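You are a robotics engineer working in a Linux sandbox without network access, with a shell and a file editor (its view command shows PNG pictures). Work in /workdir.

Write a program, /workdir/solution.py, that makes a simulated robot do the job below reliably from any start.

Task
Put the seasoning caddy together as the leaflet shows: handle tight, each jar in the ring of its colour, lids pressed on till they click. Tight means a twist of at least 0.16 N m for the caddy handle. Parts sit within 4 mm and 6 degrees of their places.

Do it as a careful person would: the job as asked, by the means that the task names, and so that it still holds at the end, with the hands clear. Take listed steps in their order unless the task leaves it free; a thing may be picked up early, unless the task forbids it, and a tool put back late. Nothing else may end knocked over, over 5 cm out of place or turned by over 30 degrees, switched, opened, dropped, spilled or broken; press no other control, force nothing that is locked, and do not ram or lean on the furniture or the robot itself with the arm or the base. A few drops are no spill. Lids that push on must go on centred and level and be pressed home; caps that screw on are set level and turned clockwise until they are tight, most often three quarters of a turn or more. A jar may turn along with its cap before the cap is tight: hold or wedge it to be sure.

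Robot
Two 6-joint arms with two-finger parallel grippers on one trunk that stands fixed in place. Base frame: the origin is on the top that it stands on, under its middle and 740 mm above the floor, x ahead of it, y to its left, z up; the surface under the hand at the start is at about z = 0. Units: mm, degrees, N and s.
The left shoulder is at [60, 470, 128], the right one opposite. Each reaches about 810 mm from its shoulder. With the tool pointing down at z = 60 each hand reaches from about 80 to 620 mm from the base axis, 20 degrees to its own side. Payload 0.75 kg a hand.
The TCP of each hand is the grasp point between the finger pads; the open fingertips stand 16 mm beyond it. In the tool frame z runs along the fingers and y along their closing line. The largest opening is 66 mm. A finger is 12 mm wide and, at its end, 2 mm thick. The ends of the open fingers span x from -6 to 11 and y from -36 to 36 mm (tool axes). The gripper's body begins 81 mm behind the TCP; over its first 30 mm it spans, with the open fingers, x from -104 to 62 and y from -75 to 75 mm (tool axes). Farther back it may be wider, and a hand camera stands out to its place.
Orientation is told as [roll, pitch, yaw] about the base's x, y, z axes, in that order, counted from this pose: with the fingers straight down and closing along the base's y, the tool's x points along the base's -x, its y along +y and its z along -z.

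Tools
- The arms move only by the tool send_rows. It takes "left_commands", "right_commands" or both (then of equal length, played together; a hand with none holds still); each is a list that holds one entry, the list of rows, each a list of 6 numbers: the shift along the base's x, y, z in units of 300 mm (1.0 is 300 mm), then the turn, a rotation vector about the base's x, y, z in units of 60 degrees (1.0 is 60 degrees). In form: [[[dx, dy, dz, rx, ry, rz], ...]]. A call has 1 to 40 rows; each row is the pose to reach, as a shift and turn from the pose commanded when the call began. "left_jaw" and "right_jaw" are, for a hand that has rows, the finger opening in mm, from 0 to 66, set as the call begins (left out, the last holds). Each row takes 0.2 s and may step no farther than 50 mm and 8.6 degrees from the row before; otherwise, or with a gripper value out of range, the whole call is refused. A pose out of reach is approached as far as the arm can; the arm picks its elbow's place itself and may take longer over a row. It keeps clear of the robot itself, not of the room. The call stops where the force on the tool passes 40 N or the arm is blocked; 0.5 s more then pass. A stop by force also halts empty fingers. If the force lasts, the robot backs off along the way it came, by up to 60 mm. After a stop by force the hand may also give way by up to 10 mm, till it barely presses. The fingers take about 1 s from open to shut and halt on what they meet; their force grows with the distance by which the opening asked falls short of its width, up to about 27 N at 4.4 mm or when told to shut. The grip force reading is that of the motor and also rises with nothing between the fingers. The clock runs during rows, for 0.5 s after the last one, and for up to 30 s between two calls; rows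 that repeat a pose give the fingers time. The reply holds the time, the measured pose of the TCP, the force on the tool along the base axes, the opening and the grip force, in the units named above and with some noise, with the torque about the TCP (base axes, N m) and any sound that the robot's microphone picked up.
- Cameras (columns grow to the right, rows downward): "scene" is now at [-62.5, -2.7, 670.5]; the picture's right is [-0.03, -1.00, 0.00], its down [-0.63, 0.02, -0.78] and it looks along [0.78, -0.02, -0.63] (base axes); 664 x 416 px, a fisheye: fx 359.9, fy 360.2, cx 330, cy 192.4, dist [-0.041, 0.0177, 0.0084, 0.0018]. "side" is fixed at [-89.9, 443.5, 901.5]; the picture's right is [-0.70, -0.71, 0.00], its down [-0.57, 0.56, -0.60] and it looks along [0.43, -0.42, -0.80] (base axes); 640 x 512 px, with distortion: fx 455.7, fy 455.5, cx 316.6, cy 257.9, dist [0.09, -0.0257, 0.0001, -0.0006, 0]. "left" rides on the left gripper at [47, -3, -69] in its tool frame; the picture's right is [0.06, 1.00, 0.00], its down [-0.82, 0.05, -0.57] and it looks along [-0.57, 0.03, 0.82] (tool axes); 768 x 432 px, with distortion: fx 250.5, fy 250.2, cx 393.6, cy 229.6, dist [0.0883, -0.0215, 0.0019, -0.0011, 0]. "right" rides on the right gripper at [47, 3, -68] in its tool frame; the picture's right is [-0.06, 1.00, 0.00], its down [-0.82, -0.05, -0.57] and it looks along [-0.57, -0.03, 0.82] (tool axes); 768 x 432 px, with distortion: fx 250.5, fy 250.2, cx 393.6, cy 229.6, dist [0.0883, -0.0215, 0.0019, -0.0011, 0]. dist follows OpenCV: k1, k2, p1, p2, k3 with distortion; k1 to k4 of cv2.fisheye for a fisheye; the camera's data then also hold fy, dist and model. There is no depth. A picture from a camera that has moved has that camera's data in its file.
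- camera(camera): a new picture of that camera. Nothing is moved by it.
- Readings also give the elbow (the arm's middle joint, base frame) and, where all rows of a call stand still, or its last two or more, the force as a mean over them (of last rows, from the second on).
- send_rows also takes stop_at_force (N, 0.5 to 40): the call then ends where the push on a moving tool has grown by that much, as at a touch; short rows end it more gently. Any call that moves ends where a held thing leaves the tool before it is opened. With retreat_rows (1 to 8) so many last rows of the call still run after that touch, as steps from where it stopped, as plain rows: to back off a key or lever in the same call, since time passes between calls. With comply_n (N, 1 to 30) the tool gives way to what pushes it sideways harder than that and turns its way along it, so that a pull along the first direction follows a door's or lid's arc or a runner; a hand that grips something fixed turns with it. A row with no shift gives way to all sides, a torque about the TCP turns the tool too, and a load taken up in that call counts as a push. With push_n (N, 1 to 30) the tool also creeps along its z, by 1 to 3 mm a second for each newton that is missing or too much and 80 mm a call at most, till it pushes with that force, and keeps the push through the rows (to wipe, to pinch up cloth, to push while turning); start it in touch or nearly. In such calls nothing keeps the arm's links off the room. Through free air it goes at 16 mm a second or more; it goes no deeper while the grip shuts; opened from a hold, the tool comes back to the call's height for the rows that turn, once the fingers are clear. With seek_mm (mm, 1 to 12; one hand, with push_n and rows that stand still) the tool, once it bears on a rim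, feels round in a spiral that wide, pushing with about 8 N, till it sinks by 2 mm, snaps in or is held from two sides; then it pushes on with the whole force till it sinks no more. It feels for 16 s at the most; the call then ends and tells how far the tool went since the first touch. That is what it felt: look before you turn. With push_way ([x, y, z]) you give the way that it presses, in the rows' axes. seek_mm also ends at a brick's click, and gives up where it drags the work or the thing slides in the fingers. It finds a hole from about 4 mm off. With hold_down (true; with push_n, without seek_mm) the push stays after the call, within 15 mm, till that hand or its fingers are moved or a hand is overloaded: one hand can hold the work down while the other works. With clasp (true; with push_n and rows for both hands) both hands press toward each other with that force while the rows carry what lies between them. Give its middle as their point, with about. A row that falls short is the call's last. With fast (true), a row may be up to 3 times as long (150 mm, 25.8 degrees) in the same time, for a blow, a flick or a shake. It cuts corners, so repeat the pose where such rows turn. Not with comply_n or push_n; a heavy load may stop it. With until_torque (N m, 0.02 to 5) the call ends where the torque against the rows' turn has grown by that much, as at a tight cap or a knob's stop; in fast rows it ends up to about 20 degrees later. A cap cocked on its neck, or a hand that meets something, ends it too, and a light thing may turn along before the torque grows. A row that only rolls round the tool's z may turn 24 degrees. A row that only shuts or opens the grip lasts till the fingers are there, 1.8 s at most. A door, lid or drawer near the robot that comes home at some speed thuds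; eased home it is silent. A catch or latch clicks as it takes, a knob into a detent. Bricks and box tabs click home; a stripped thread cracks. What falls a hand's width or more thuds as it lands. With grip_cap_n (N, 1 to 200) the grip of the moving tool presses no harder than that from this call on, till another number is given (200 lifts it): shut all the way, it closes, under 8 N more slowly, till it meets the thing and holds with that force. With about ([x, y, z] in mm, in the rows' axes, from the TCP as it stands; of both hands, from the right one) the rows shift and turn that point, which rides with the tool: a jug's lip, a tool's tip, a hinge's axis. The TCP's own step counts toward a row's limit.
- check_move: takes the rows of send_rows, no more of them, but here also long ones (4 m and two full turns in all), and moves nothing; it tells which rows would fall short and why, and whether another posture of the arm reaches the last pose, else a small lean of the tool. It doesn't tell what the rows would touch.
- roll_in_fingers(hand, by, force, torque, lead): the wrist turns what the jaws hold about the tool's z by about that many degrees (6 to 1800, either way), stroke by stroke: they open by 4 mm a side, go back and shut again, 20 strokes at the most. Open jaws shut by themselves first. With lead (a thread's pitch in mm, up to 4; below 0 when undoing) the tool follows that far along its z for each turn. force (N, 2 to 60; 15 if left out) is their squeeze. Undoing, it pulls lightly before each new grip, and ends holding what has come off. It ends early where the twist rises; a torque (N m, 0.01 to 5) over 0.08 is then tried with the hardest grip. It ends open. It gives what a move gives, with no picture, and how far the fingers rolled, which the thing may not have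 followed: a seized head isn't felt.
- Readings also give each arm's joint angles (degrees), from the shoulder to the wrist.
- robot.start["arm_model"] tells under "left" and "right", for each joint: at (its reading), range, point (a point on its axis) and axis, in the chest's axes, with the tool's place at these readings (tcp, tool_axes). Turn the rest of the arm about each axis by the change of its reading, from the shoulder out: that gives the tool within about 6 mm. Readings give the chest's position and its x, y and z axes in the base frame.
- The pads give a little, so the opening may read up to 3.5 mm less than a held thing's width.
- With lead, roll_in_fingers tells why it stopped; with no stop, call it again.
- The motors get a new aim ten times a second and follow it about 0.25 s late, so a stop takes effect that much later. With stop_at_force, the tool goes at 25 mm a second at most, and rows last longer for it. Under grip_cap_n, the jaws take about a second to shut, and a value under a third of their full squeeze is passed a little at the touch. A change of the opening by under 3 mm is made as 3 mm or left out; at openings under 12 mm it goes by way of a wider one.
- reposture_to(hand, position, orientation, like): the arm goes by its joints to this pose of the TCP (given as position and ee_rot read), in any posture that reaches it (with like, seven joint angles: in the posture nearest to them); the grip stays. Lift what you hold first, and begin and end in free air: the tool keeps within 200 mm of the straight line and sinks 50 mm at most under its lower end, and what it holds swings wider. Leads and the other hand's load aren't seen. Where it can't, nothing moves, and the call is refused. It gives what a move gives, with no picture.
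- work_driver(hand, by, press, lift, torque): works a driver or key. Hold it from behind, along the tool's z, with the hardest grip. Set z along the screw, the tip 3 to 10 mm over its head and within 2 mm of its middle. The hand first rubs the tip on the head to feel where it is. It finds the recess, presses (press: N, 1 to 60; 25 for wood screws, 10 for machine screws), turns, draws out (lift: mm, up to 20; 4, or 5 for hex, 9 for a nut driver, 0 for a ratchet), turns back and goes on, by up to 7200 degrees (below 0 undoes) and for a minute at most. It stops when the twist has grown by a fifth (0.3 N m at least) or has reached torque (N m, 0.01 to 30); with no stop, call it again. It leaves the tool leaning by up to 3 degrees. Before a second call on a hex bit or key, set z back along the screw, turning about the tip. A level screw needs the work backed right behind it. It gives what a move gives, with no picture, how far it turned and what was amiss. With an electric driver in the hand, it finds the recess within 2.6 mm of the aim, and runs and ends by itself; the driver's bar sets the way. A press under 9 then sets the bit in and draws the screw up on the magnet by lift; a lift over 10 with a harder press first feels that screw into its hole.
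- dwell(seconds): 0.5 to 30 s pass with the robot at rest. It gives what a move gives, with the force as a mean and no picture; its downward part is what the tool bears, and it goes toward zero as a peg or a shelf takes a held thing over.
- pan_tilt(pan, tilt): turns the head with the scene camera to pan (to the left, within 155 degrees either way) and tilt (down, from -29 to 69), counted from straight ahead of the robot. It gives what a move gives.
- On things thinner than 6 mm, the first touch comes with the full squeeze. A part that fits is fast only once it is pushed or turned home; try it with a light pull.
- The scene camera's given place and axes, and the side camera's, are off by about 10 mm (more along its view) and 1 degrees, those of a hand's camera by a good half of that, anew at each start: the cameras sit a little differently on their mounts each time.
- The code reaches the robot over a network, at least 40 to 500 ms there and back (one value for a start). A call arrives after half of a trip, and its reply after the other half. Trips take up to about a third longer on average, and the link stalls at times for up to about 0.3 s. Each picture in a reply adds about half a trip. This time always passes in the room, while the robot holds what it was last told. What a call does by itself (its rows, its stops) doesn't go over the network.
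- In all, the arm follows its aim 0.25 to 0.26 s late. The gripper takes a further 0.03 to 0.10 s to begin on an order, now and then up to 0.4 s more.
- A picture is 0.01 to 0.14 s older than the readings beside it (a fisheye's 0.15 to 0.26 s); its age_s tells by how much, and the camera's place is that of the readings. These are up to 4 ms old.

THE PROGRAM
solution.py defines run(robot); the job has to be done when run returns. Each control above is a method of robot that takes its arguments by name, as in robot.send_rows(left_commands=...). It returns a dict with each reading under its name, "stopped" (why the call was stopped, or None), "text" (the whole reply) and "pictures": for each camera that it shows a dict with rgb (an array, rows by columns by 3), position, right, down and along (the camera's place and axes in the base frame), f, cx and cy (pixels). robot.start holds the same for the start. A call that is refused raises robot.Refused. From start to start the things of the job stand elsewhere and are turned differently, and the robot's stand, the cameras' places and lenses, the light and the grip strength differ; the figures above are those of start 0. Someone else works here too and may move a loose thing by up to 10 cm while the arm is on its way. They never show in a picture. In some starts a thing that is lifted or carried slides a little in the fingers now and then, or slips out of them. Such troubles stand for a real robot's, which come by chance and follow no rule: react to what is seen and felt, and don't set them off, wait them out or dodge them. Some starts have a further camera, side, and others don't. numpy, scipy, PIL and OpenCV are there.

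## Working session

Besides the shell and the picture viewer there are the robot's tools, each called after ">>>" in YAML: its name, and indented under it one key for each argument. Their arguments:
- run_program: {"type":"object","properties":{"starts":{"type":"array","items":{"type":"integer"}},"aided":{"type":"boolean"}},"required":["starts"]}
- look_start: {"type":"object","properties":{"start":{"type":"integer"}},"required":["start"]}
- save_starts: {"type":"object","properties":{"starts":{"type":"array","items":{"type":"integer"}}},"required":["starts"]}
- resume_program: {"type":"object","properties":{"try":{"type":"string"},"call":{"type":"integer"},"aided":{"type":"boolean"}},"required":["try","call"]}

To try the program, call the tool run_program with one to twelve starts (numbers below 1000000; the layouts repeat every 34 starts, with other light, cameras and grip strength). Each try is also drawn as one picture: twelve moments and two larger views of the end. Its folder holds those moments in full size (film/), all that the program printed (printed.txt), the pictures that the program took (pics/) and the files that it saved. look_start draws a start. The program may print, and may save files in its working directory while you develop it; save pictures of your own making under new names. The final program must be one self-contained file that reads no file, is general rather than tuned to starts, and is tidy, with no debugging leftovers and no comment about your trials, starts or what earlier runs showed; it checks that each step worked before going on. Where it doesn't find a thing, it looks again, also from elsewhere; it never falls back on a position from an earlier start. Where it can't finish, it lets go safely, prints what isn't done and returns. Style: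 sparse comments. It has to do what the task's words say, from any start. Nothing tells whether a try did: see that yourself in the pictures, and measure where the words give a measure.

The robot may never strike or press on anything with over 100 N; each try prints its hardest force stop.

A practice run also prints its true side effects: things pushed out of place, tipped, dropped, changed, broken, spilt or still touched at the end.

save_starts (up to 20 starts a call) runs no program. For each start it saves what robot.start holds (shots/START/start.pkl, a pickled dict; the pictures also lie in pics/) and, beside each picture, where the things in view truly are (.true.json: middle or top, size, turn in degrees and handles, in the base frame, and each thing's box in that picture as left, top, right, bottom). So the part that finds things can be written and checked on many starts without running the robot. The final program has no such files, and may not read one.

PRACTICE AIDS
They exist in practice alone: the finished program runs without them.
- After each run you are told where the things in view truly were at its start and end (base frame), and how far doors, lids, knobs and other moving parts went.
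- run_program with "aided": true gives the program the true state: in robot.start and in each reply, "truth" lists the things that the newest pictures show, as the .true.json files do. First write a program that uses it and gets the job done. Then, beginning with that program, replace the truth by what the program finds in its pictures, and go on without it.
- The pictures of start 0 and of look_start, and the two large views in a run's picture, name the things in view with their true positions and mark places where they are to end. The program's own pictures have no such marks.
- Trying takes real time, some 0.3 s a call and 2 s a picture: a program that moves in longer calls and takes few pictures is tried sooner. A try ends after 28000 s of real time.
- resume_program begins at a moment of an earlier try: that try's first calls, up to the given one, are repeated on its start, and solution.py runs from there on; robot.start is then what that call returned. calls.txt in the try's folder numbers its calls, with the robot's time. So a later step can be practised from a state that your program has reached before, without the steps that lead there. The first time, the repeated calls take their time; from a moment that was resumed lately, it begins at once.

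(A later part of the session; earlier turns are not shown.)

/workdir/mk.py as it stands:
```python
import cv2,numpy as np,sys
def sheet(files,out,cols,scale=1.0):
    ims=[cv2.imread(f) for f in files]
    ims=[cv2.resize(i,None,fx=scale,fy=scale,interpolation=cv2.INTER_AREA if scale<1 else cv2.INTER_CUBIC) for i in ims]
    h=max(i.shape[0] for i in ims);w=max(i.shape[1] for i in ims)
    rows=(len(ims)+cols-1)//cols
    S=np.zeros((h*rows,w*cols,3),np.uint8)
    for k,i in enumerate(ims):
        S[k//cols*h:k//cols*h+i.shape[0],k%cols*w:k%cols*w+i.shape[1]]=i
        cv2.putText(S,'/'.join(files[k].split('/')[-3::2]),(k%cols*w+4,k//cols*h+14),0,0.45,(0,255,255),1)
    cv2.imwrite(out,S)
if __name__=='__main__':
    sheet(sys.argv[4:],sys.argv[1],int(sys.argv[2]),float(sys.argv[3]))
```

View /workdir/view/a.png

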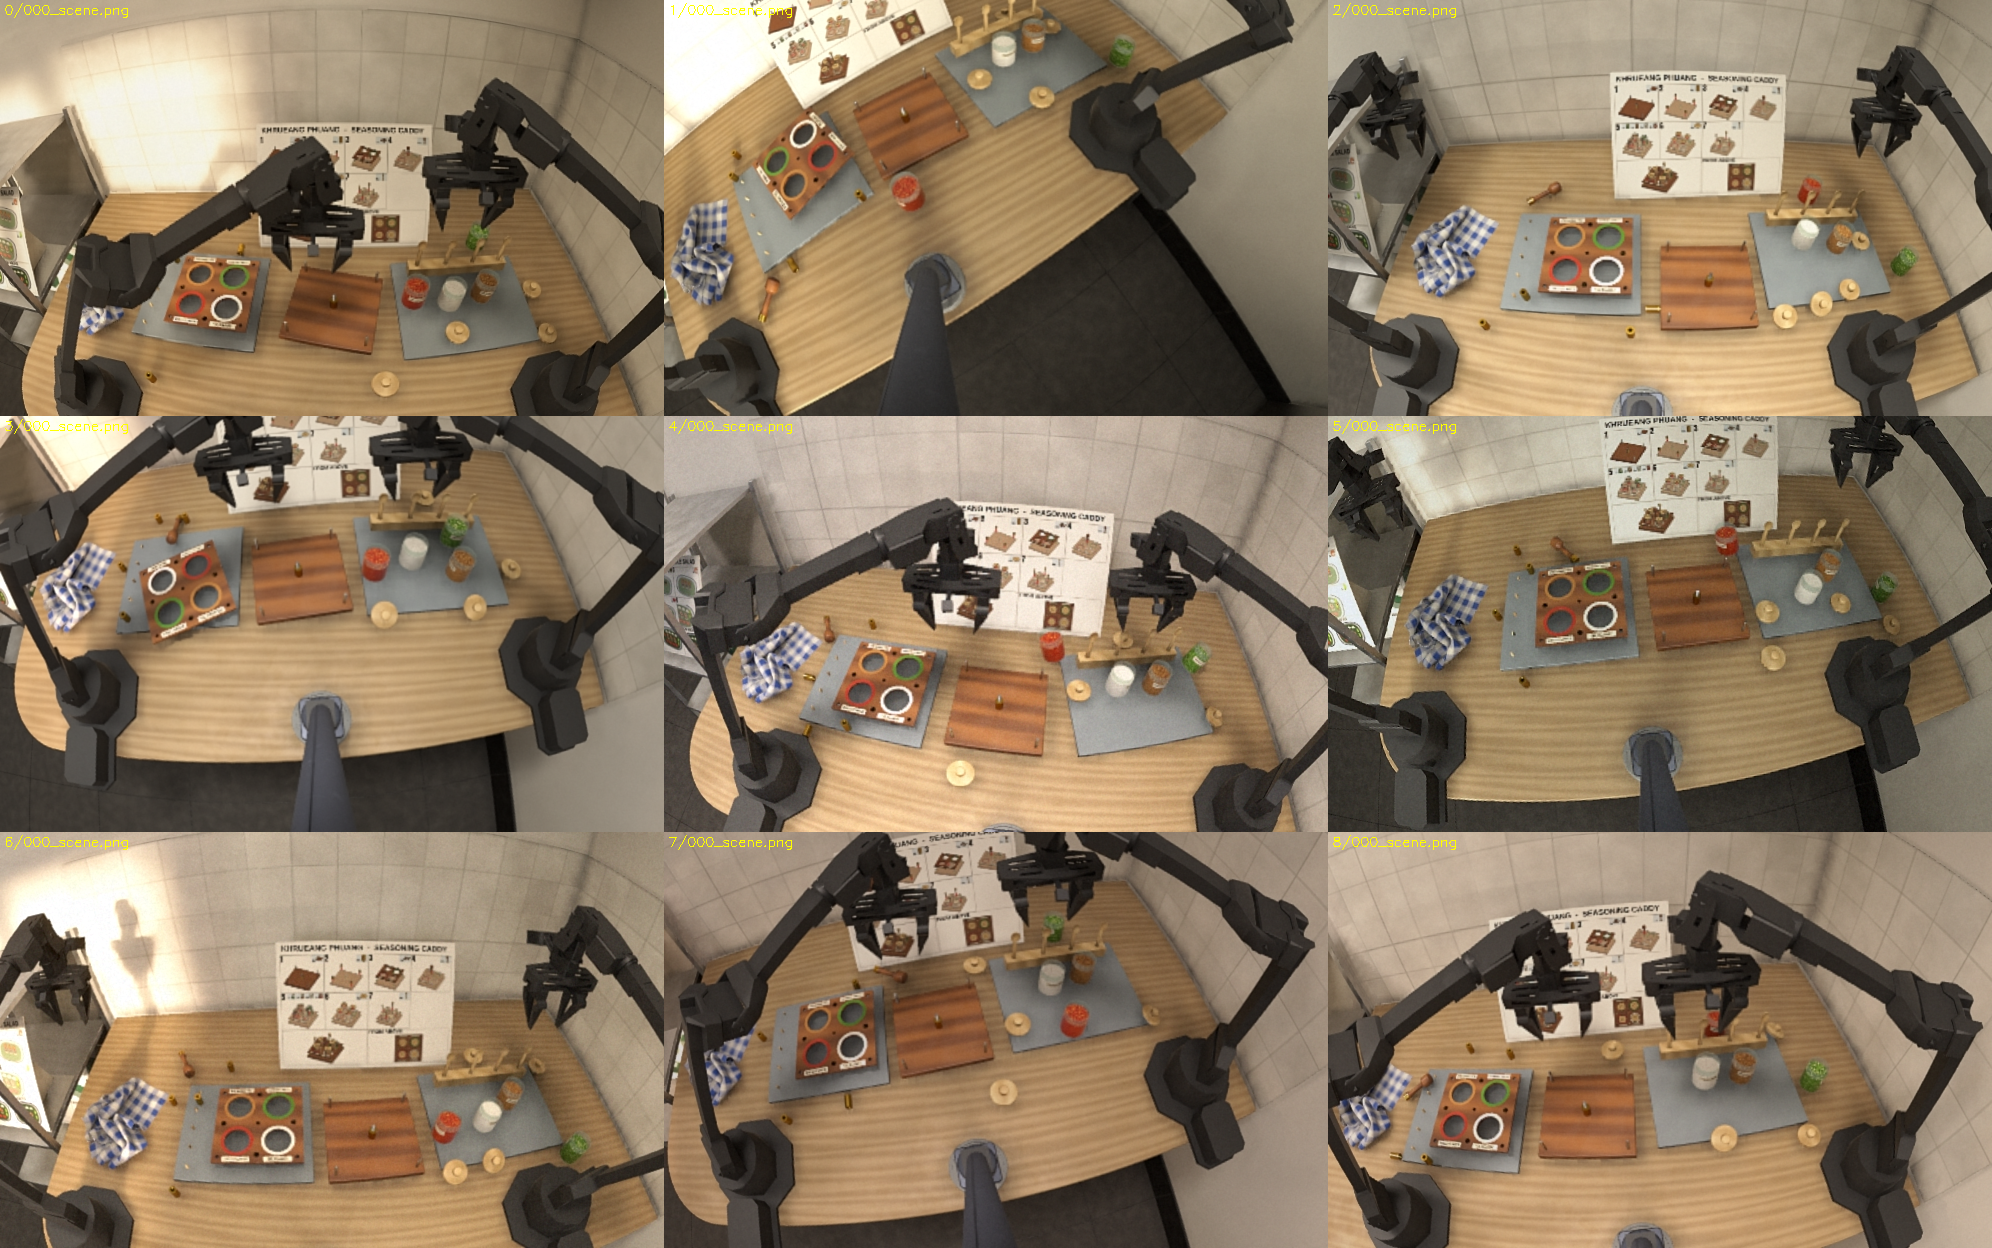

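View /workdir/view/b.png

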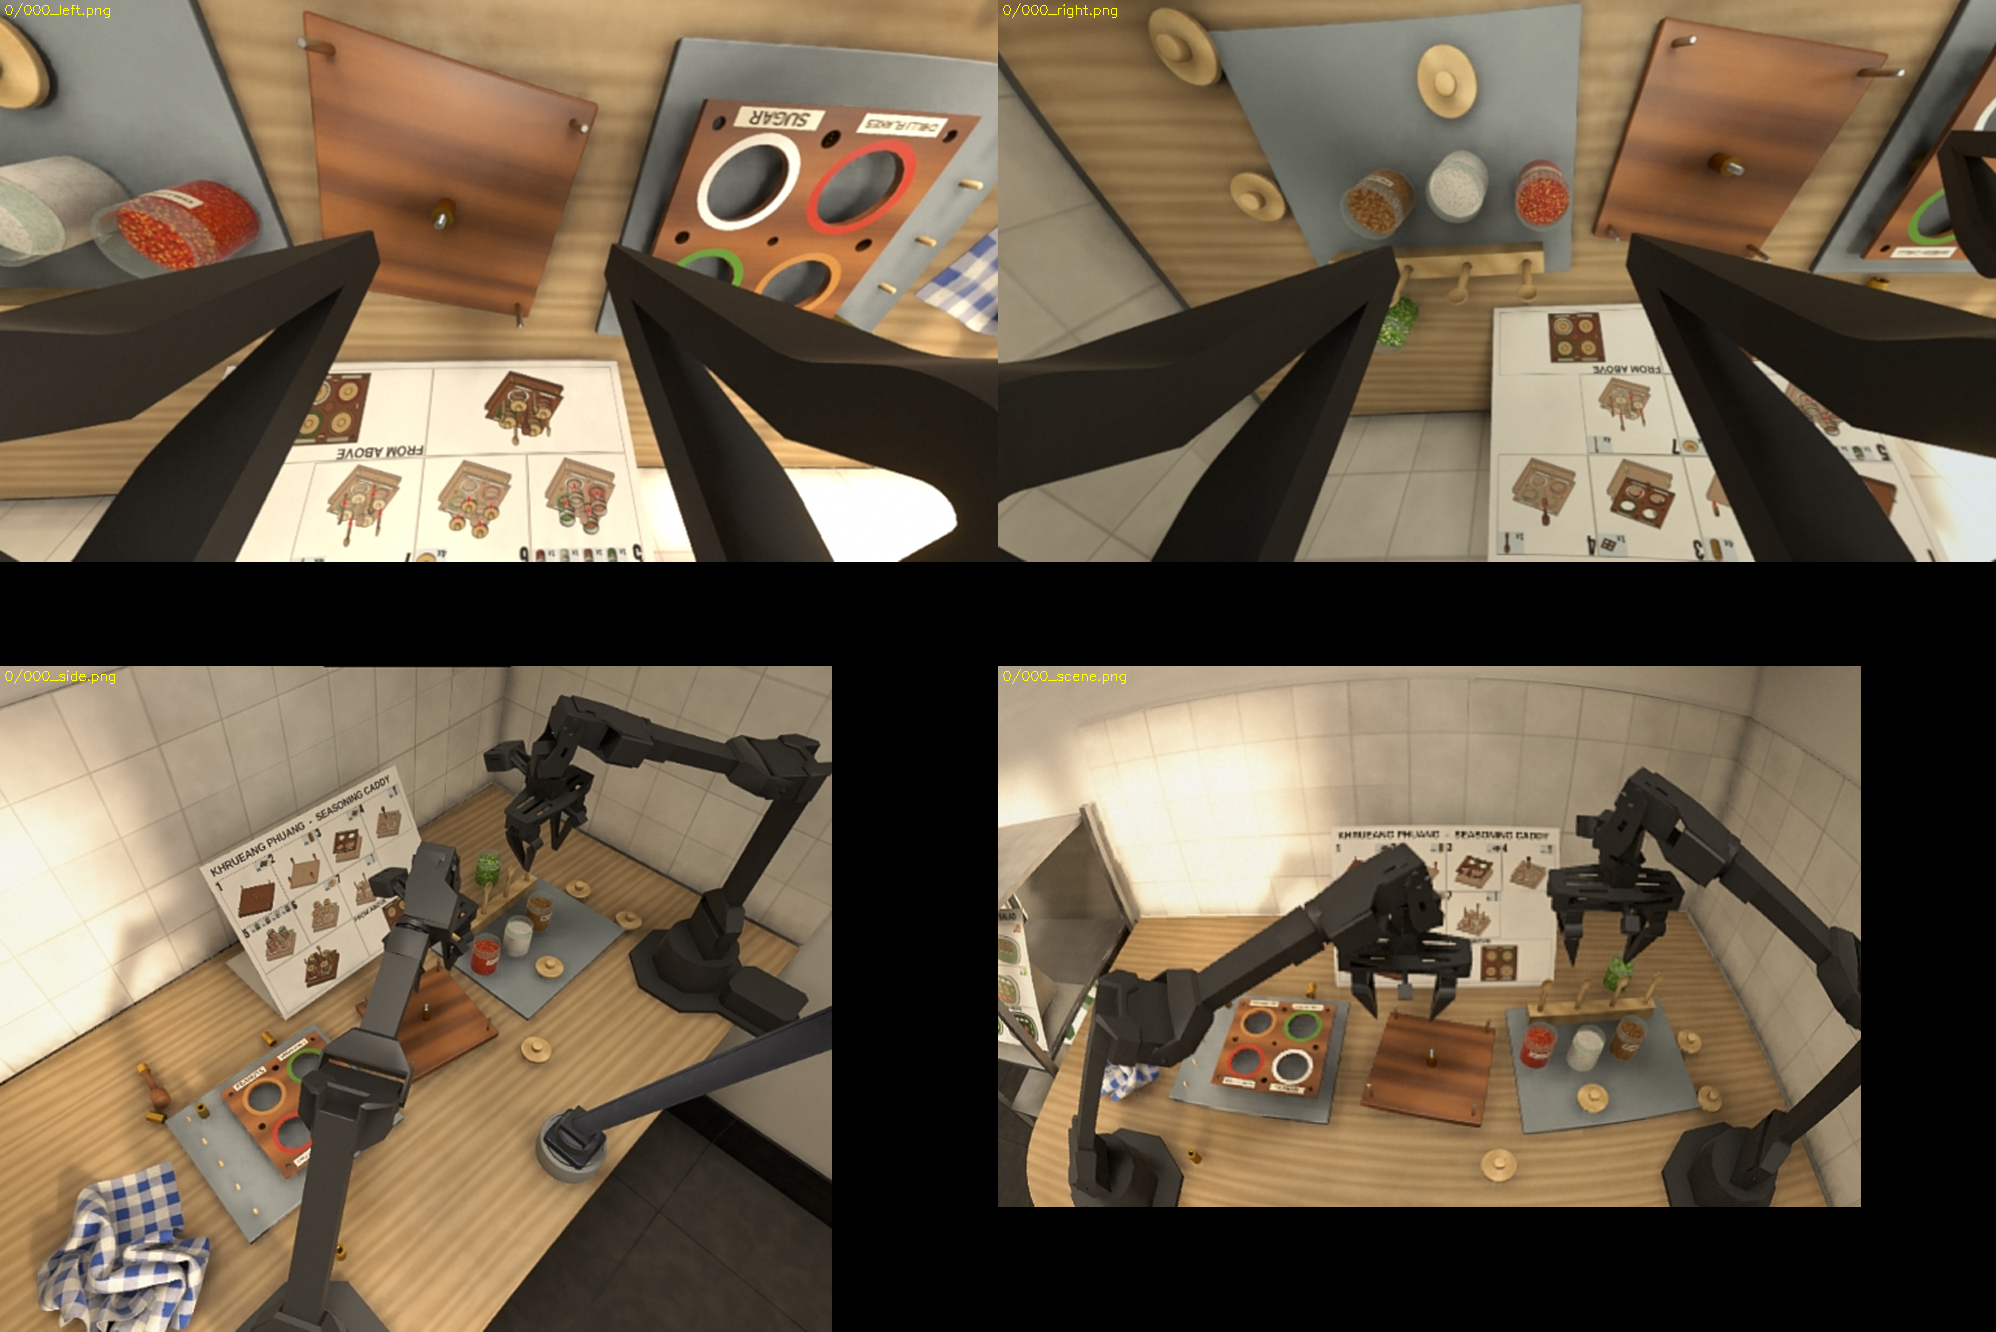

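```bash
cd /workdir; python3 mk.py view/a.png 3 1 $(for i in 9 10 11 12 13 14 15 16 17 18 19 20; do echo shots/$i/pics/000_scene.png; done)
python3 mk.py view/b.png 3 1 $(for i in 21 22 23 24 25 26 27 28 29 30 31 32; do echo shots/$i/pics/000_scene.png; done)
python3 - <<'E'
import json,glob
for s in range(34):
    th={}
    for f in glob.glob(f'shots/{s}/pics/*.true.json'):
        for t in json.load(open(f))['things']:
            th[(t['name'],tuple(t['centre']))]=t
    o=f'{s}:'
    for k in sorted(th): 
        t=th[k]
        n=''.join(w[0] for w in t['name'].split())
        if n=='ss':
            if 'ss' in o: continue
        c=t['centre']
        o+=f" {n}({c[0]:.0f},{c[1]:.0f},{c[2]:.0f}"+(f" y{t['yaw']:.0f}" if n in('cb','jhp','ch','ss') else '')+(f" t{t['tilt']}" if t['tilt'] else '')+')'
    print(o)
E
```

```text
0: bs(136,352,13) bs(450,368,23) bs(497,208,8 t90) bs(501,424,8 t90) cb(329,-18,31 y-103) ch(554,398,12 y71 t85) cfj(340,-192,43) gcj(504,-393,33) jhp(352,246,23 y-93) jl(149,-112,13) pj(340,-356,43) ss(420,-420,65 y-90) sj(327,-273,43)
1: bs(181,233,8 t90) bs(217,38,23) bs(449,300,23) bs(514,283,13) cb(313,-115,31 y-94) ch(149,317,12 y49 t85) cfj(164,-43,33) gcj(202,-618,33) jhp(367,122,23 y14) jl(315,-294,23) pj(340,-456,43) ss(420,-520,65 y-90) sj(340,-374,43)
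2: bs(159,315,13) bs(161,20,13) bs(212,-22,8 t90) bs(229,233,23) cb(259,-134,31 y-92) ch(511,241,12 y45 t85) cfj(500,-430,33) gcj(264,-633,33) jhp(325,110,23 y-90) jl(177,-285,15 t5) pj(340,-456,43) ss(420,-520,65 y-90) sj(358,-368,43)
3: bs(230,410,23) bs(371,456,13) bs(495,301,13) bs(508,380,13) cb(299,25,31 y-85) ch(459,322,19 y-6 t78) cfj(297,-131,43) gcj(373,-324,43) jhp(279,268,23 y110) jl(192,-136,21 t27) pj(283,-313,43) ss(420,-370,65 y-90) sj(320,-215,43)
4: bs(175,429,8 t90) bs(201,335,23) bs(310,481,8 t90) bs(492,370,13) cb(293,32,31 y-92) ch(462,491,12 y110 t85) cfj(449,-73,38 t16) gcj(432,-435,39 t19) jhp(317,279,23 y-93) jl(344,-132,23) pj(366,-308,43) ss(423,-152,65 y-82) sj(360,-220,43)
5: bs(167,232,13) bs(331,305,13) bs(440,229,23) bs(515,274,13) cb(300,-130,31 y-90) ch(492,149,12 y141 t85) cfj(446,-231,38 t14) gcj(268,-603,33) jhp(325,110,23 y-90) jl(251,-463,23) pj(340,-456,43) ss(420,-520,65 y-90) sj(288,-382,43)
6: bs(171,280,13) bs(396,255,23) bs(400,326,13) bs(503,193,13) cb(290,-122,31 y-90) ch(517,316,12 y107 t85) cfj(281,-277,43) gcj(171,-580,33) jhp(325,110,23 y-90) jl(185,-280,19 t18) pj(340,-456,43) ss(420,-520,65 y-90) sj(293,-379,43)
7: bs(153,376,13) bs(175,231,8 t90) bs(372,463,13) bs(462,205,13) cb(301,22,31 y-89) ch(475,119,12 y134 t86) cfj(241,-249,43) gcj(518,-295,33) jhp(325,250,23 y-90) jl(270,-138,23) pj(368,-314,43) ss(433,-380,65 y-90) sj(353,-234,43)
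8: bs(189,428,23) bs(200,529,8 t90) bs(463,260,13) bs(493,376,13) cb(287,76,31 y-94) ch(378,501,19 y156 t78) cfj(477,-233,33) gcj(296,-419,33) jhp(301,320,23 y-94) jl(451,14,13) pj(340,-256,43) ss(420,-320,65 y-90) sj(340,-174,43)
9: bs(181,339,13) bs(235,409,13) bs(456,416,13) bs(505,310,13) cb(319,-35,31 y-90) ch(118,188,12 y3 t85) cfj(351,-187,43) gcj(491,-498,38 t14) jhp(325,210,23 y-90) jl(136,-169,13) pj(365,-364,43) ss(437,-214,65 y-87) sj(360,-282,43)
10: bs(185,266,13) bs(232,330,8 t90) bs(290,286,23) bs(499,213,13) cb(287,-122,31 y-88) ch(494,16,12 y-4 t86) cfj(454,-194,33) gcj(415,-596,38 t14) jhp(298,121,23 y-68) jl(349,-276,23) pj(331,-454,43) ss(410,-307,65 y-89) sj(331,-372,43)
11: bs(138,354,13) bs(213,198,23) bs(233,254,23) bs(496,375,13) cb(270,-37,31 y-89) ch(517,216,12 y-30 t85) cfj(457,-101,33) gcj(503,-406,33) jhp(368,226,23 y172) jl(499,-325,13) pj(340,-356,43) ss(420,-420,65 y-90) sj(340,-274,43)
12: bs(151,189,13) bs(183,380,13) bs(201,186,13) bs(499,281,13) cb(298,-43,31 y-89) ch(499,390,12 y-12 t85) cfj(518,-318,33) gcj(329,-527,33) jhp(337,202,23 y-89) jl(241,-378,23) pj(367,-354,43) ss(420,-420,65 y-90) sj(340,-274,43)
13: bs(164,329,23) bs(226,376,13) bs(429,137,23) bs(447,88,8 t90) cb(324,-57,31 y-96) ch(297,399,12 y92 t86) cfj(141,-186,33) gcj(489,-387,33) jhp(299,195,23 y-82) jl(209,-399,23) pj(340,-406,43) ss(420,-470,65 y-90) sj(340,-324,43)
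14: bs(136,339,13) bs(174,440,13) bs(462,118,13) bs(478,318,13) cb(300,-30,31 y-90) ch(332,435,12 y-87 t85) cfj(361,-197,43) gcj(517,-344,33) jhp(308,205,23 y-95) jl(246,-170,23) pj(292,-358,43) ss(420,-420,65 y-90) sj(340,-274,43)
15: bs(192,283,13) bs(196,349,13) bs(203,240,23) bs(248,359,13) cb(293,-81,31 y-92) ch(493,64,12 y5 t86) cfj(518,-391,33) gcj(316,-541,40 t24) jhp(325,160,23 y-90) jl(480,-490,13) pj(344,-410,43) ss(421,-479,65 y-93) sj(366,-325,43)
16: bs(136,260,13) bs(207,334,8 t90) bs(340,272,23) bs(481,307,13) cb(263,-126,31 y-95) ch(533,150,12 y-34 t85) cfj(445,-234,38 t16) gcj(217,-298,43) jhp(297,122,23 y-80) jl(512,-441,13) pj(340,-456,43) ss(420,-520,65 y-90) sj(340,-374,43)
17: bs(138,242,13) bs(185,321,13) bs(399,272,23) bs(505,107,13) cb(293,-140,31 y-90) ch(454,207,17 y23 t94) cfj(221,-446,43) gcj(512,-549,33) jhp(315,114,23 y-89) jl(453,-246,20 t24) pj(340,-456,43) ss(420,-520,65 y-90) sj(340,-374,43)
18: bs(176,328,8 t90) bs(296,408,13) bs(477,362,13) bs(513,288,13) cb(300,-30,31 y-90) ch(219,418,18 y50 t78) cfj(363,-173,43) gcj(207,-511,33) jhp(325,210,23 y-90) jl(447,-118,13) pj(326,-365,43) ss(420,-420,65 y-90) sj(331,-269,43)
19: bs(232,379,23) bs(285,88,13) bs(470,226,13) bs(512,257,13) cb(285,-40,31 y-91) ch(348,389,19 y25 t77) cfj(268,-207,43) gcj(249,-449,43) jhp(325,210,23 y-90) jl(145,-134,13) pj(340,-356,43) ss(420,-420,65 y-90) sj(353,-276,43)
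20: bs(181,311,8 t90) bs(185,119,8 t90) bs(478,226,13) bs(498,343,13) cb(287,-27,31 y-85) ch(95,211,12 y-179 t85) cfj(459,-215,38 t15) gcj(516,-442,33) jhp(325,210,23 y-90) jl(211,-234,23) pj(329,-363,43) ss(408,-287,65 y-90) sj(296,-278,43)
21: bs(149,35,8 t90) bs(161,328,13) bs(183,260,23) bs(480,297,13) cb(316,-132,31 y-91) ch(267,301,17 y35 t94) cfj(341,-297,43) gcj(475,-418,33) jhp(295,114,23 y-93) jl(222,-525,23) pj(291,-456,43) ss(415,-527,65 y-91) sj(339,-379,43)
22: bs(179,257,8 t90) bs(214,202,23) bs(269,334,13) bs(334,355,13) cb(300,-80,31 y-90) ch(493,248,12 y50 t86) cfj(445,-190,39 t21) gcj(209,-449,43) jhp(335,147,23 y-87) jl(159,-187,13) pj(340,-406,43) ss(420,-470,65 y-90) sj(340,-324,43)
23: bs(135,354,13) bs(225,352,23) bs(442,136,23) bs(518,269,13) cb(263,-3,31 y-87) ch(494,379,12 y11 t85) cfj(327,-528,33) gcj(503,-418,33) jhp(322,231,23 y-89) jl(466,41,13) pj(329,-352,43) ss(407,-419,65 y-92) sj(321,-267,43)
24: bs(148,27,13) bs(189,262,8 t90) bs(285,267,23) bs(511,271,13) cb(254,-116,31 y-88) ch(401,266,22 y51 t86) cfj(347,-288,43) gcj(410,-608,33) jhp(326,141,23 y-94) jl(325,-548,23) pj(354,-457,43) ss(433,-380,65 y-90) sj(353,-375,43)
25: bs(185,325,13) bs(247,344,23) bs(442,218,23) bs(454,331,13) cb(278,-22,31 y-89) ch(498,432,12 y89 t85) cfj(174,-232,38 t13) gcj(390,-499,38 t14) jhp(321,203,23 y-89) jl(262,-174,23) pj(340,-356,43) ss(420,-420,65 y-90) sj(319,-282,43)
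26: bs(149,294,13) bs(169,250,13) bs(448,305,13) bs(503,132,13) cb(286,-126,31 y-89) ch(373,360,12 y-99 t86) cfj(221,-421,43) gcj(292,-298,43) jhp(365,99,23 y-93) jl(192,-282,23) pj(347,-460,43) ss(405,-525,65 y-91) sj(327,-378,43)
27: bs(167,387,8 t90) bs(436,254,23) bs(453,84,13) bs(484,167,13) cb(304,-16,31 y-81) ch(454,347,19 y21 t78) cfj(340,-192,43) gcj(371,-470,43) jhp(300,250,23 y7) jl(215,-196,23) pj(340,-356,43) ss(420,-420,65 y-90) sj(340,-274,43)
28: bs(170,383,13) bs(348,463,13) bs(472,289,13) bs(483,225,13) cb(261,14,31 y-91) ch(297,415,22 y-76 t86) cfj(340,-142,43) gcj(432,-453,33) jhp(325,260,23 y-90) jl(229,-133,23) pj(340,-306,43) ss(420,-370,65 y-90) sj(340,-224,43)
29: bs(169,82,13) bs(177,312,8 t90) bs(205,225,23) bs(472,266,8 t90) cb(311,-28,31 y-88) ch(522,374,12 y126 t85) cfj(340,-192,43) gcj(473,-231,38 t15) jhp(325,210,23 y-90) jl(132,-101,13) pj(340,-356,43) ss(420,-420,65 y-90) sj(294,-267,43)
30: bs(180,336,13) bs(198,395,13) bs(321,421,8 t90) bs(441,421,13) cb(285,-18,31 y89) ch(463,258,17 y-57 t94) cfj(498,-441,33) gcj(516,-341,33) jhp(333,211,23 y-90) jl(241,-181,23) pj(358,-363,43) ss(411,-432,65 y-90) sj(331,-286,43)
31: bs(183,-157,13) bs(198,182,23) bs(286,206,8 t90) bs(386,223,13) cb(310,-221,31 y178) ch(447,140,17 y32 t94) cfj(485,-576,33) gcj(151,-663,33) jhp(309,6,23 y-91) jl(142,-347,13) pj(307,-558,43) ss(420,-620,65 y-90) sj(340,-474,43)
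32: bs(136,-16,13) bs(230,260,23) bs(464,6,13) bs(474,274,8 t90) cb(290,-115,31 y-90) ch(301,302,17 y153 t94) cfj(235,-272,43) gcj(280,-540,43) jhp(284,121,23 y161) jl(146,-218,13) pj(340,-456,43) ss(420,-520,65 y-90) sj(340,-374,43)
33: bs(156,356,13) bs(211,418,8 t90) bs(262,396,23) bs(487,264,13) cb(264,-31,31 y-94) ch(478,343,12 y162 t85) cfj(231,-444,43) gcj(262,-215,43) jhp(313,221,23 y-88) jl(450,-119,13) pj(355,-356,43) ss(420,-420,65 y-90) sj(340,-274,43)
```

View /workdir/view/a.png

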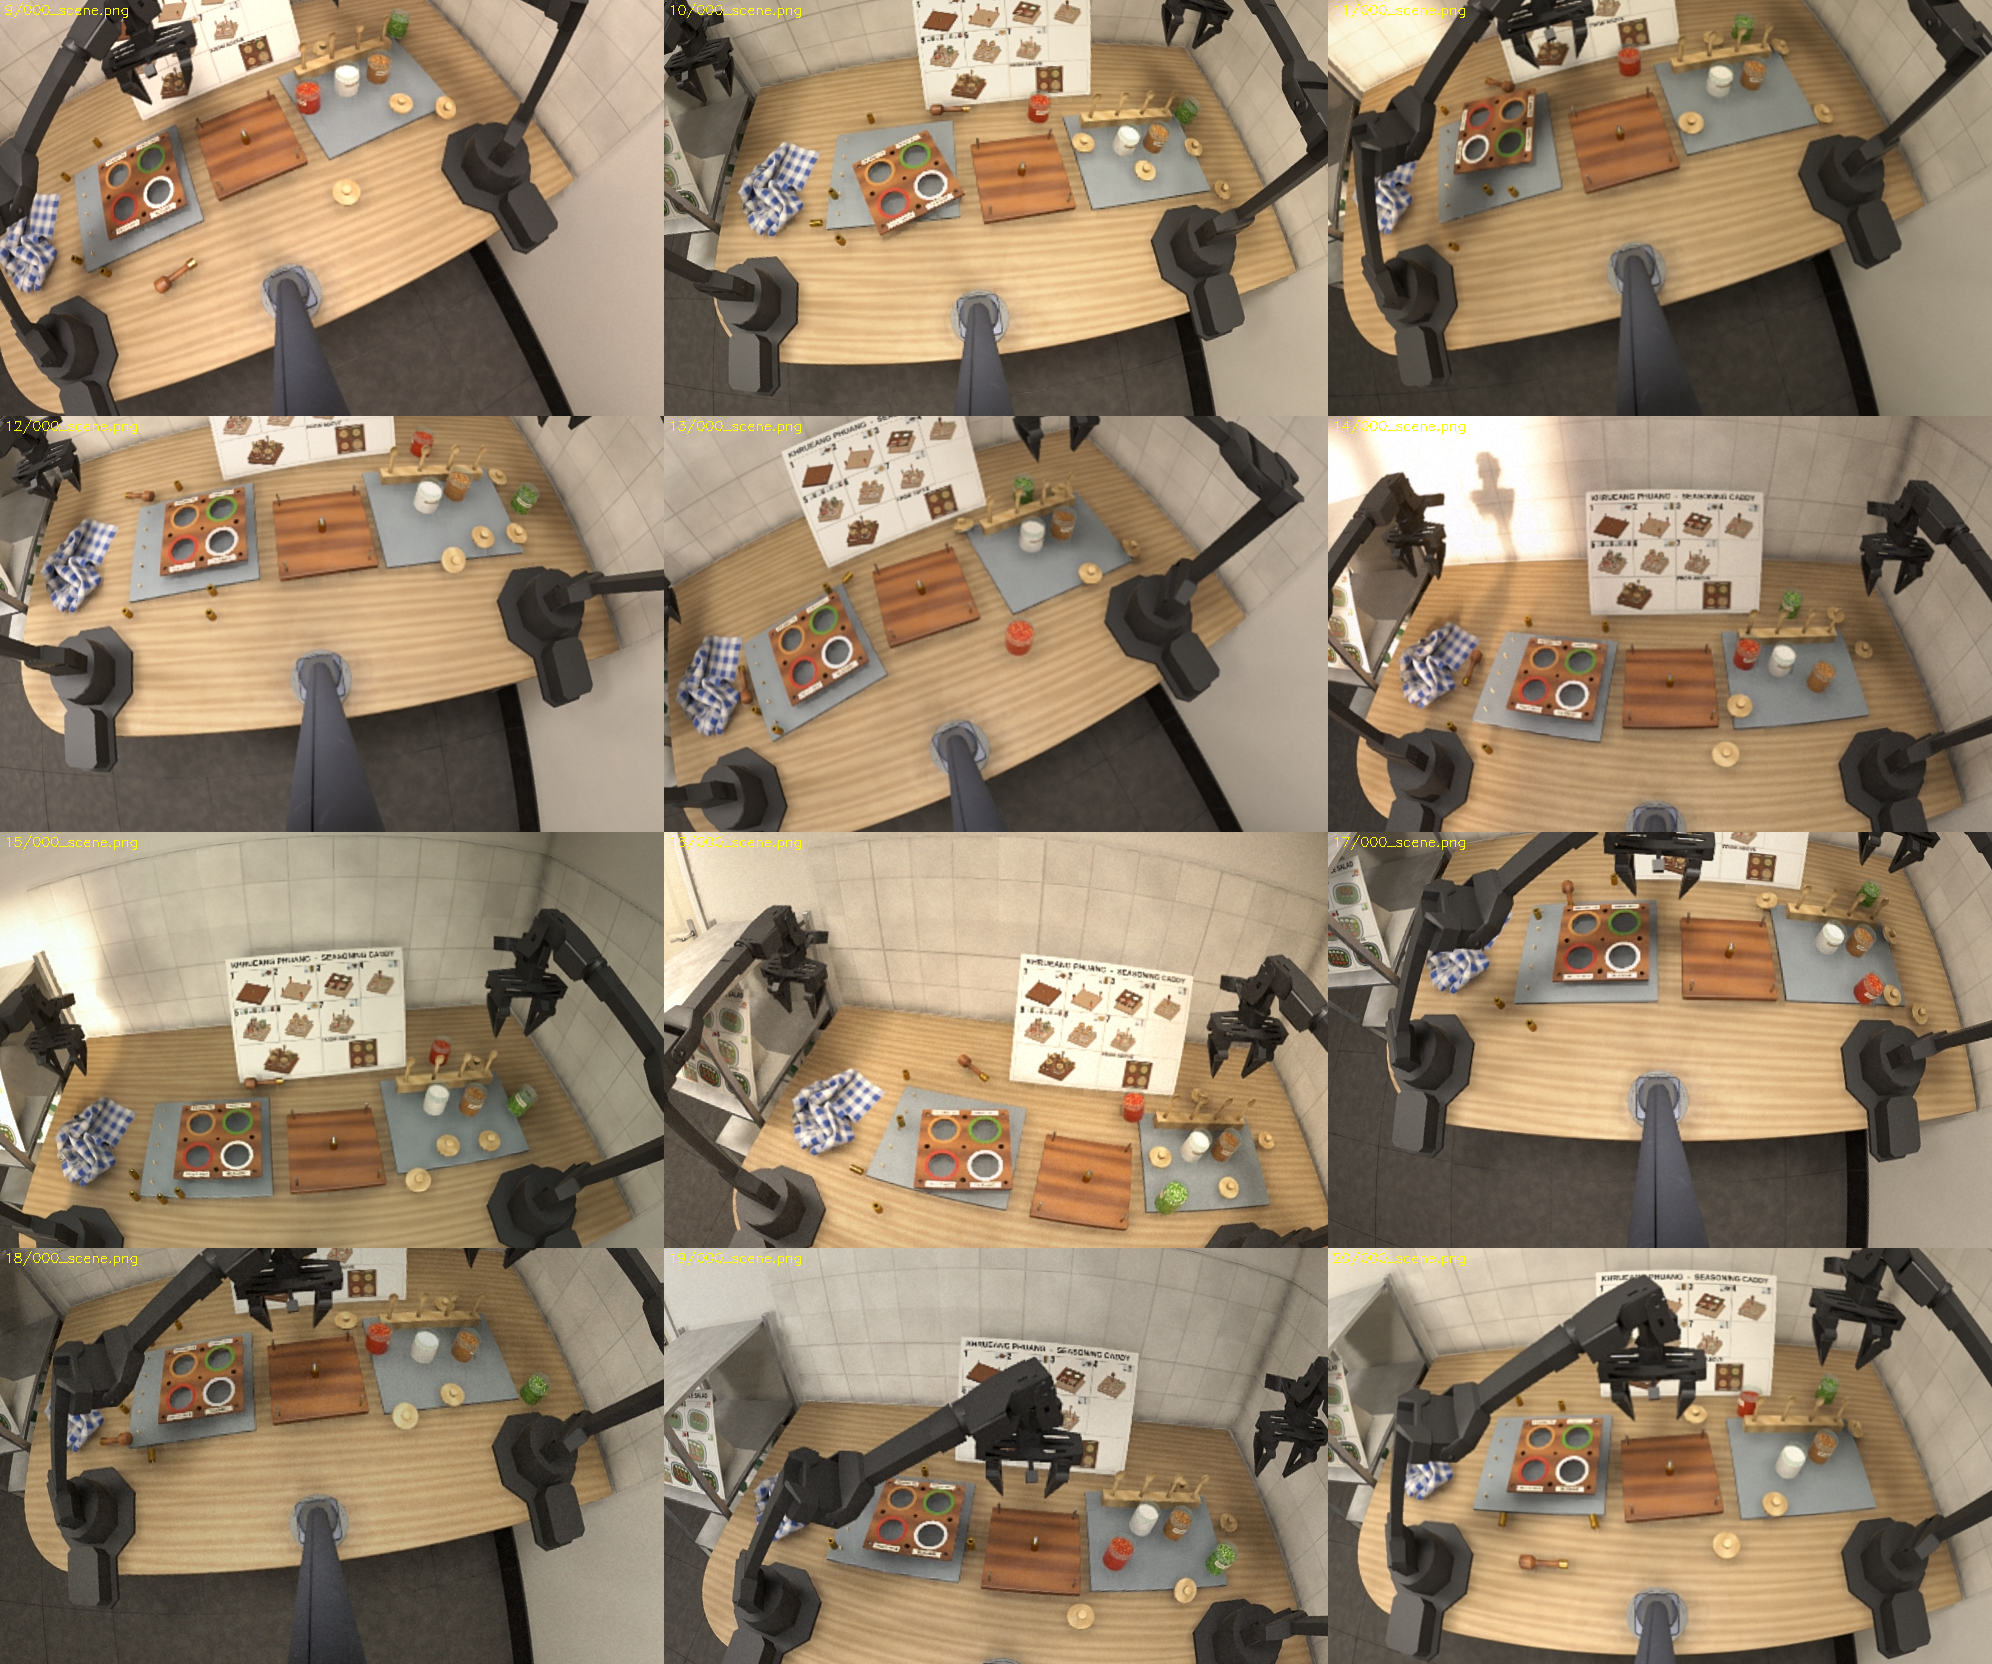

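View /workdir/view/b.png

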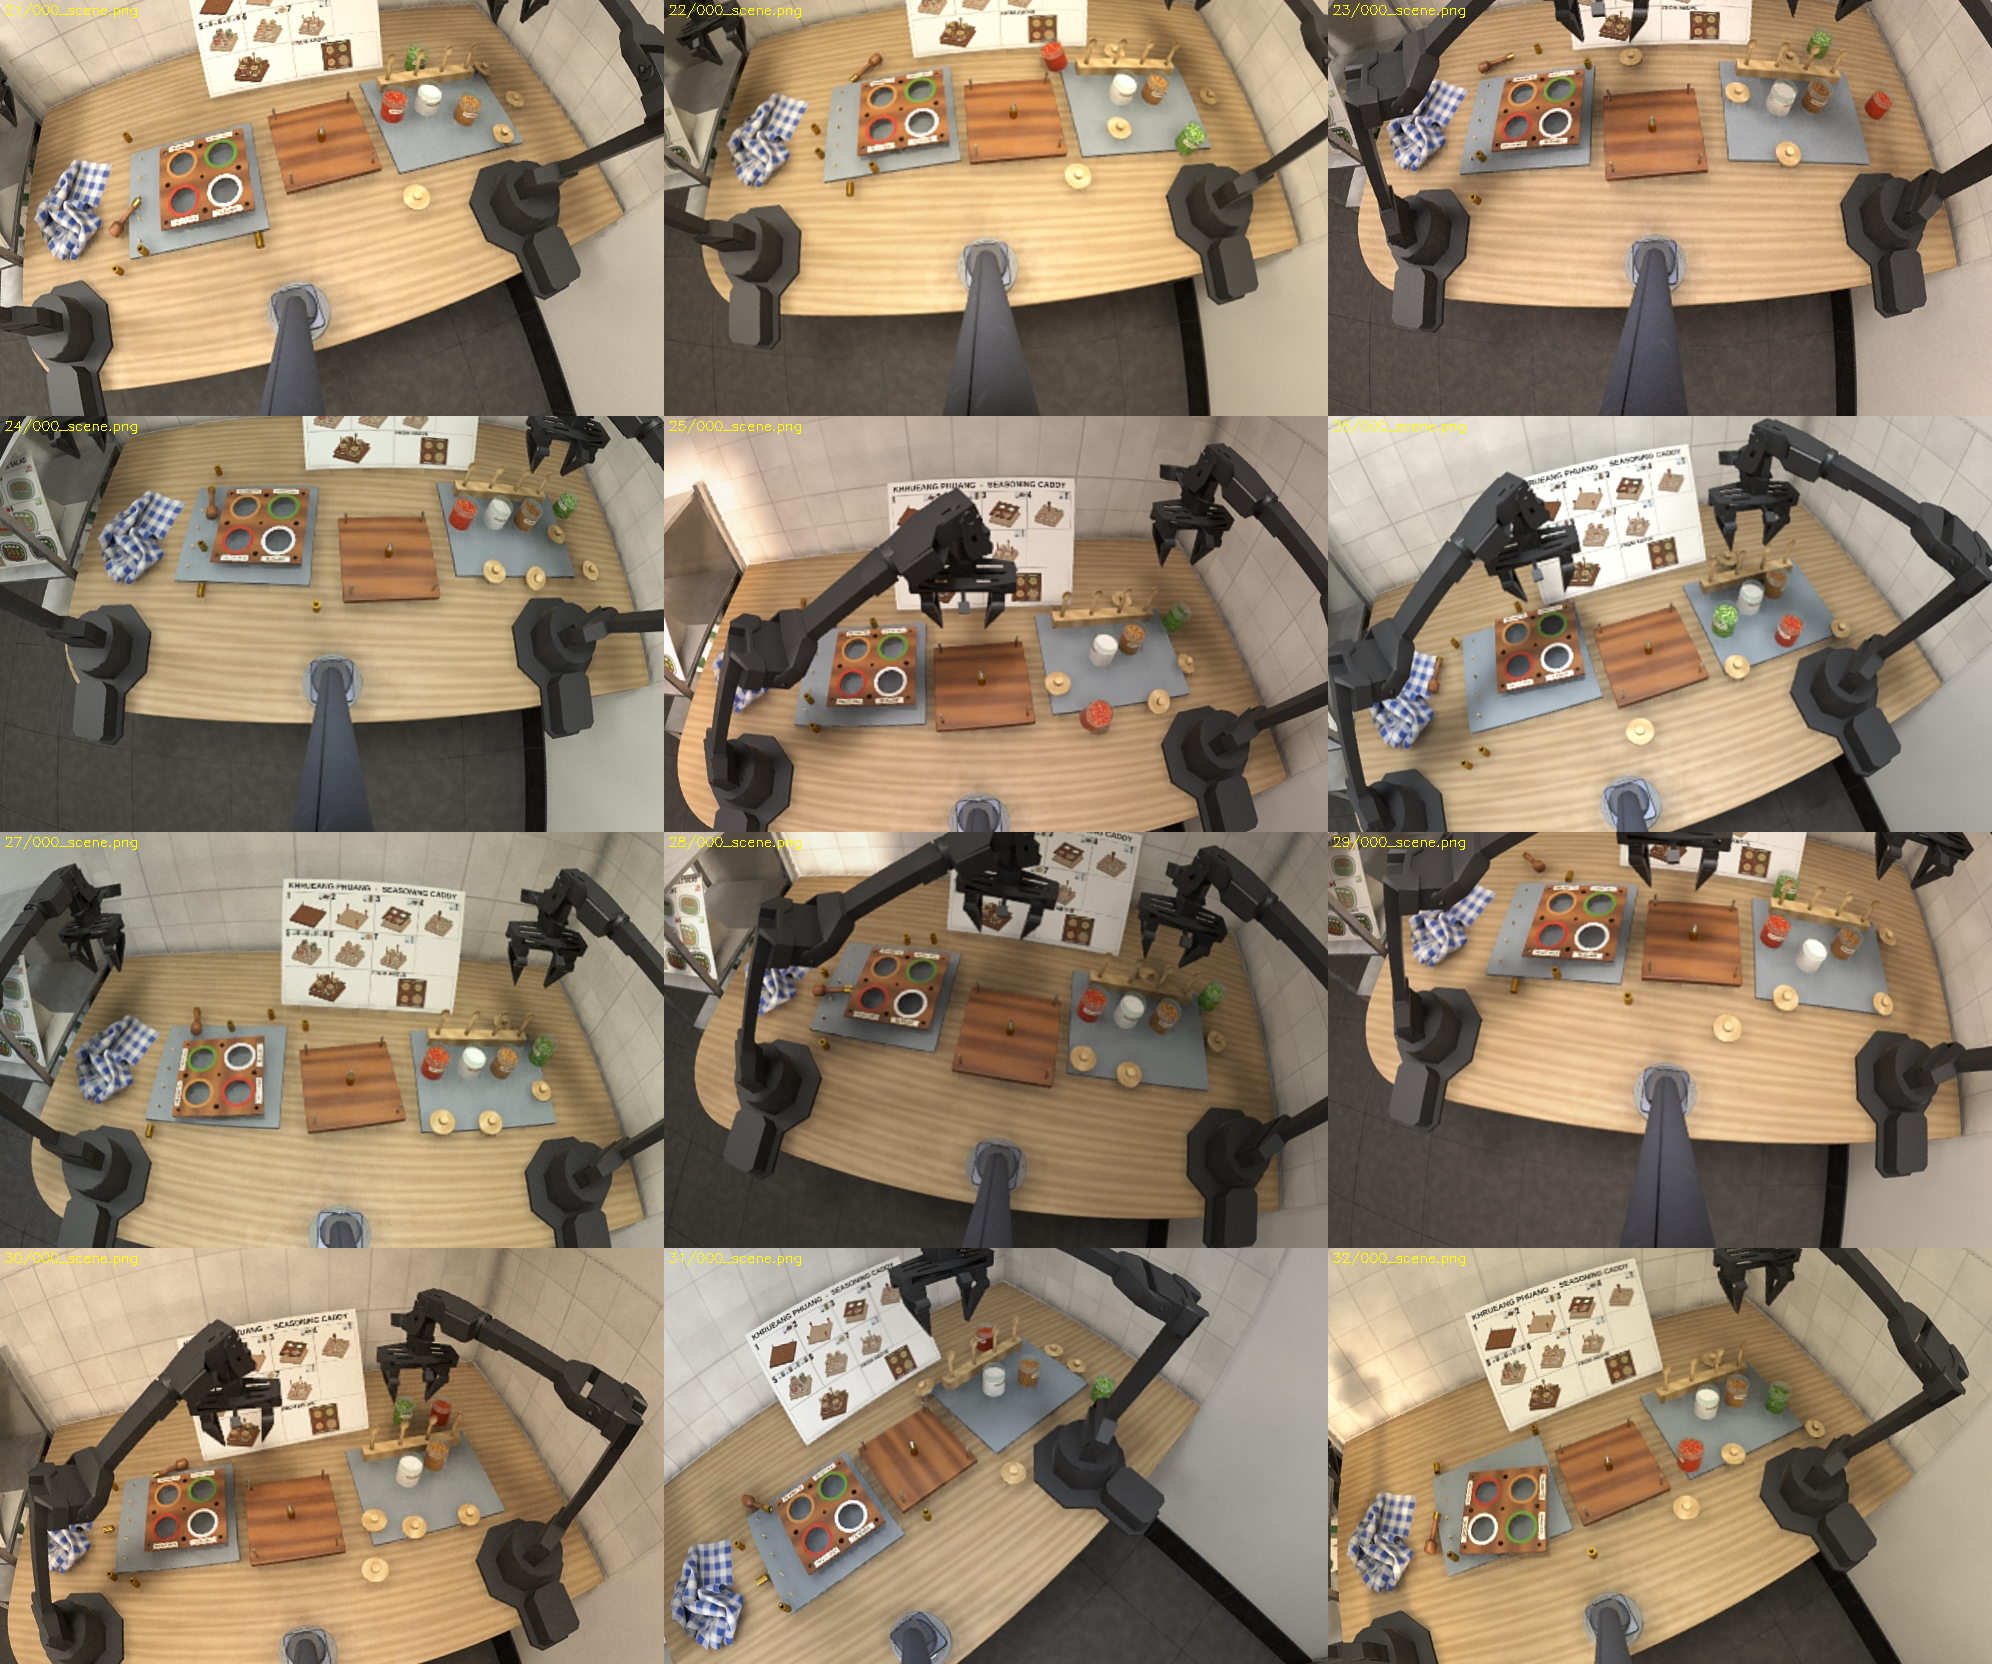

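>>> look_start:
  start: 2

```text
clock: 0.0
left_position: [395.9, 470.3, 269.8]
left_ee_rot: [0.1, 1.1, -0.3]
left_contact_force: [-0.1, -0.2, 0.0]
left_wrist_torque: [0.02, -0.03, 0.0]
left_width: 65.9
left_finger_force: 0.0
left_joint angles: [0.1, -3.3, 0.0, 85.9, -0.1, 98.5, -0.4]
left_elbow: [101.7, 470.0, 431.0]
right_position: [381.6, -448.8, 276.4]
right_ee_rot: [0.0, 1.1, 0.1]
right_contact_force: [-0.7, -0.5, -0.2]
right_wrist_torque: [0.03, 0.0, 0.04]
right_width: 65.9
right_finger_force: 0.1
right_joint angles: [3.7, -5.8, 0.0, 87.4, 0.0, 99.5, 3.6]
right_elbow: [88.9, -467.9, 432.8]
chest position: [0.0, 0.0, 128.0]
chest axes: [[1.0, 0.0004, 0.0], [-0.0004, 1.0, 0.0], [0.0, 0.0, 1.0]]
head pan, tilt: [-2.4, 48.6]
pictures: runs/003_start2/pics/000_scene.png, runs/003_start2/pics/000_right.png, runs/003_start2/pics/000_left.png, runs/003_start2/pics/000_side.png
```

View /workdir/runs/003_start2/pics/000_side.png

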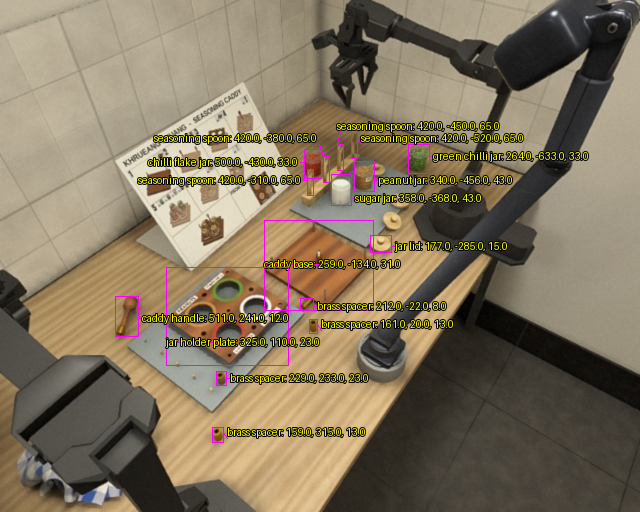

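```bash
cd /workdir; cat > solution.py <<'E'
import numpy as np, cv2, pickle
from scipy.spatial.transform import Rotation as Rot
def run(robot):
    s=robot.start
    print(dir(robot))
    print(s.get('truth'))
    cmd={h:[np.array(s[h+'_position'],float),Rot.from_euler('xyz',s[h+'_ee_rot'],degrees=True)] for h in('left','right')}
    def go(h,p,R,**k):
        p0,R0=cmd[h]
        d=np.array(p,float)-p0; rv=(R*R0.inv()).as_rotvec(degrees=True)
        n=int(max(np.linalg.norm(d)/35,np.linalg.norm(rv)/8))+1
        rows=[list(d*i/n/300)+list(rv*i/n/60) for i in range(1,n+1)]
        r=robot.send_rows(**{h+'_commands':[rows]},**k)
        cmd[h]=[np.array(p,float),R]
        print(p,R.as_euler('xyz',degrees=True).round(1),'\n',r['text'],list(r['pictures']), [k for k in r])
        return r
    r=robot.pan_tilt(pan=0,tilt=50); print(r['text'],list(r['pictures']))
    E=lambda *a:Rot.from_euler('xyz',a,degrees=True)
    go('left',[330,-100,300],E(0,0,0))
    robot.camera(camera='left')
    for y in(-20,-100,-180):
        for x,z in((470,260),(440,170)):
            go('left',[x,y,z],E(0,-25,0))
            r=robot.camera(camera='left'); 
    print(r['text'])
    go('left',[330,-100,300],E(0,0,0))
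E
```

```text
(no output)
```

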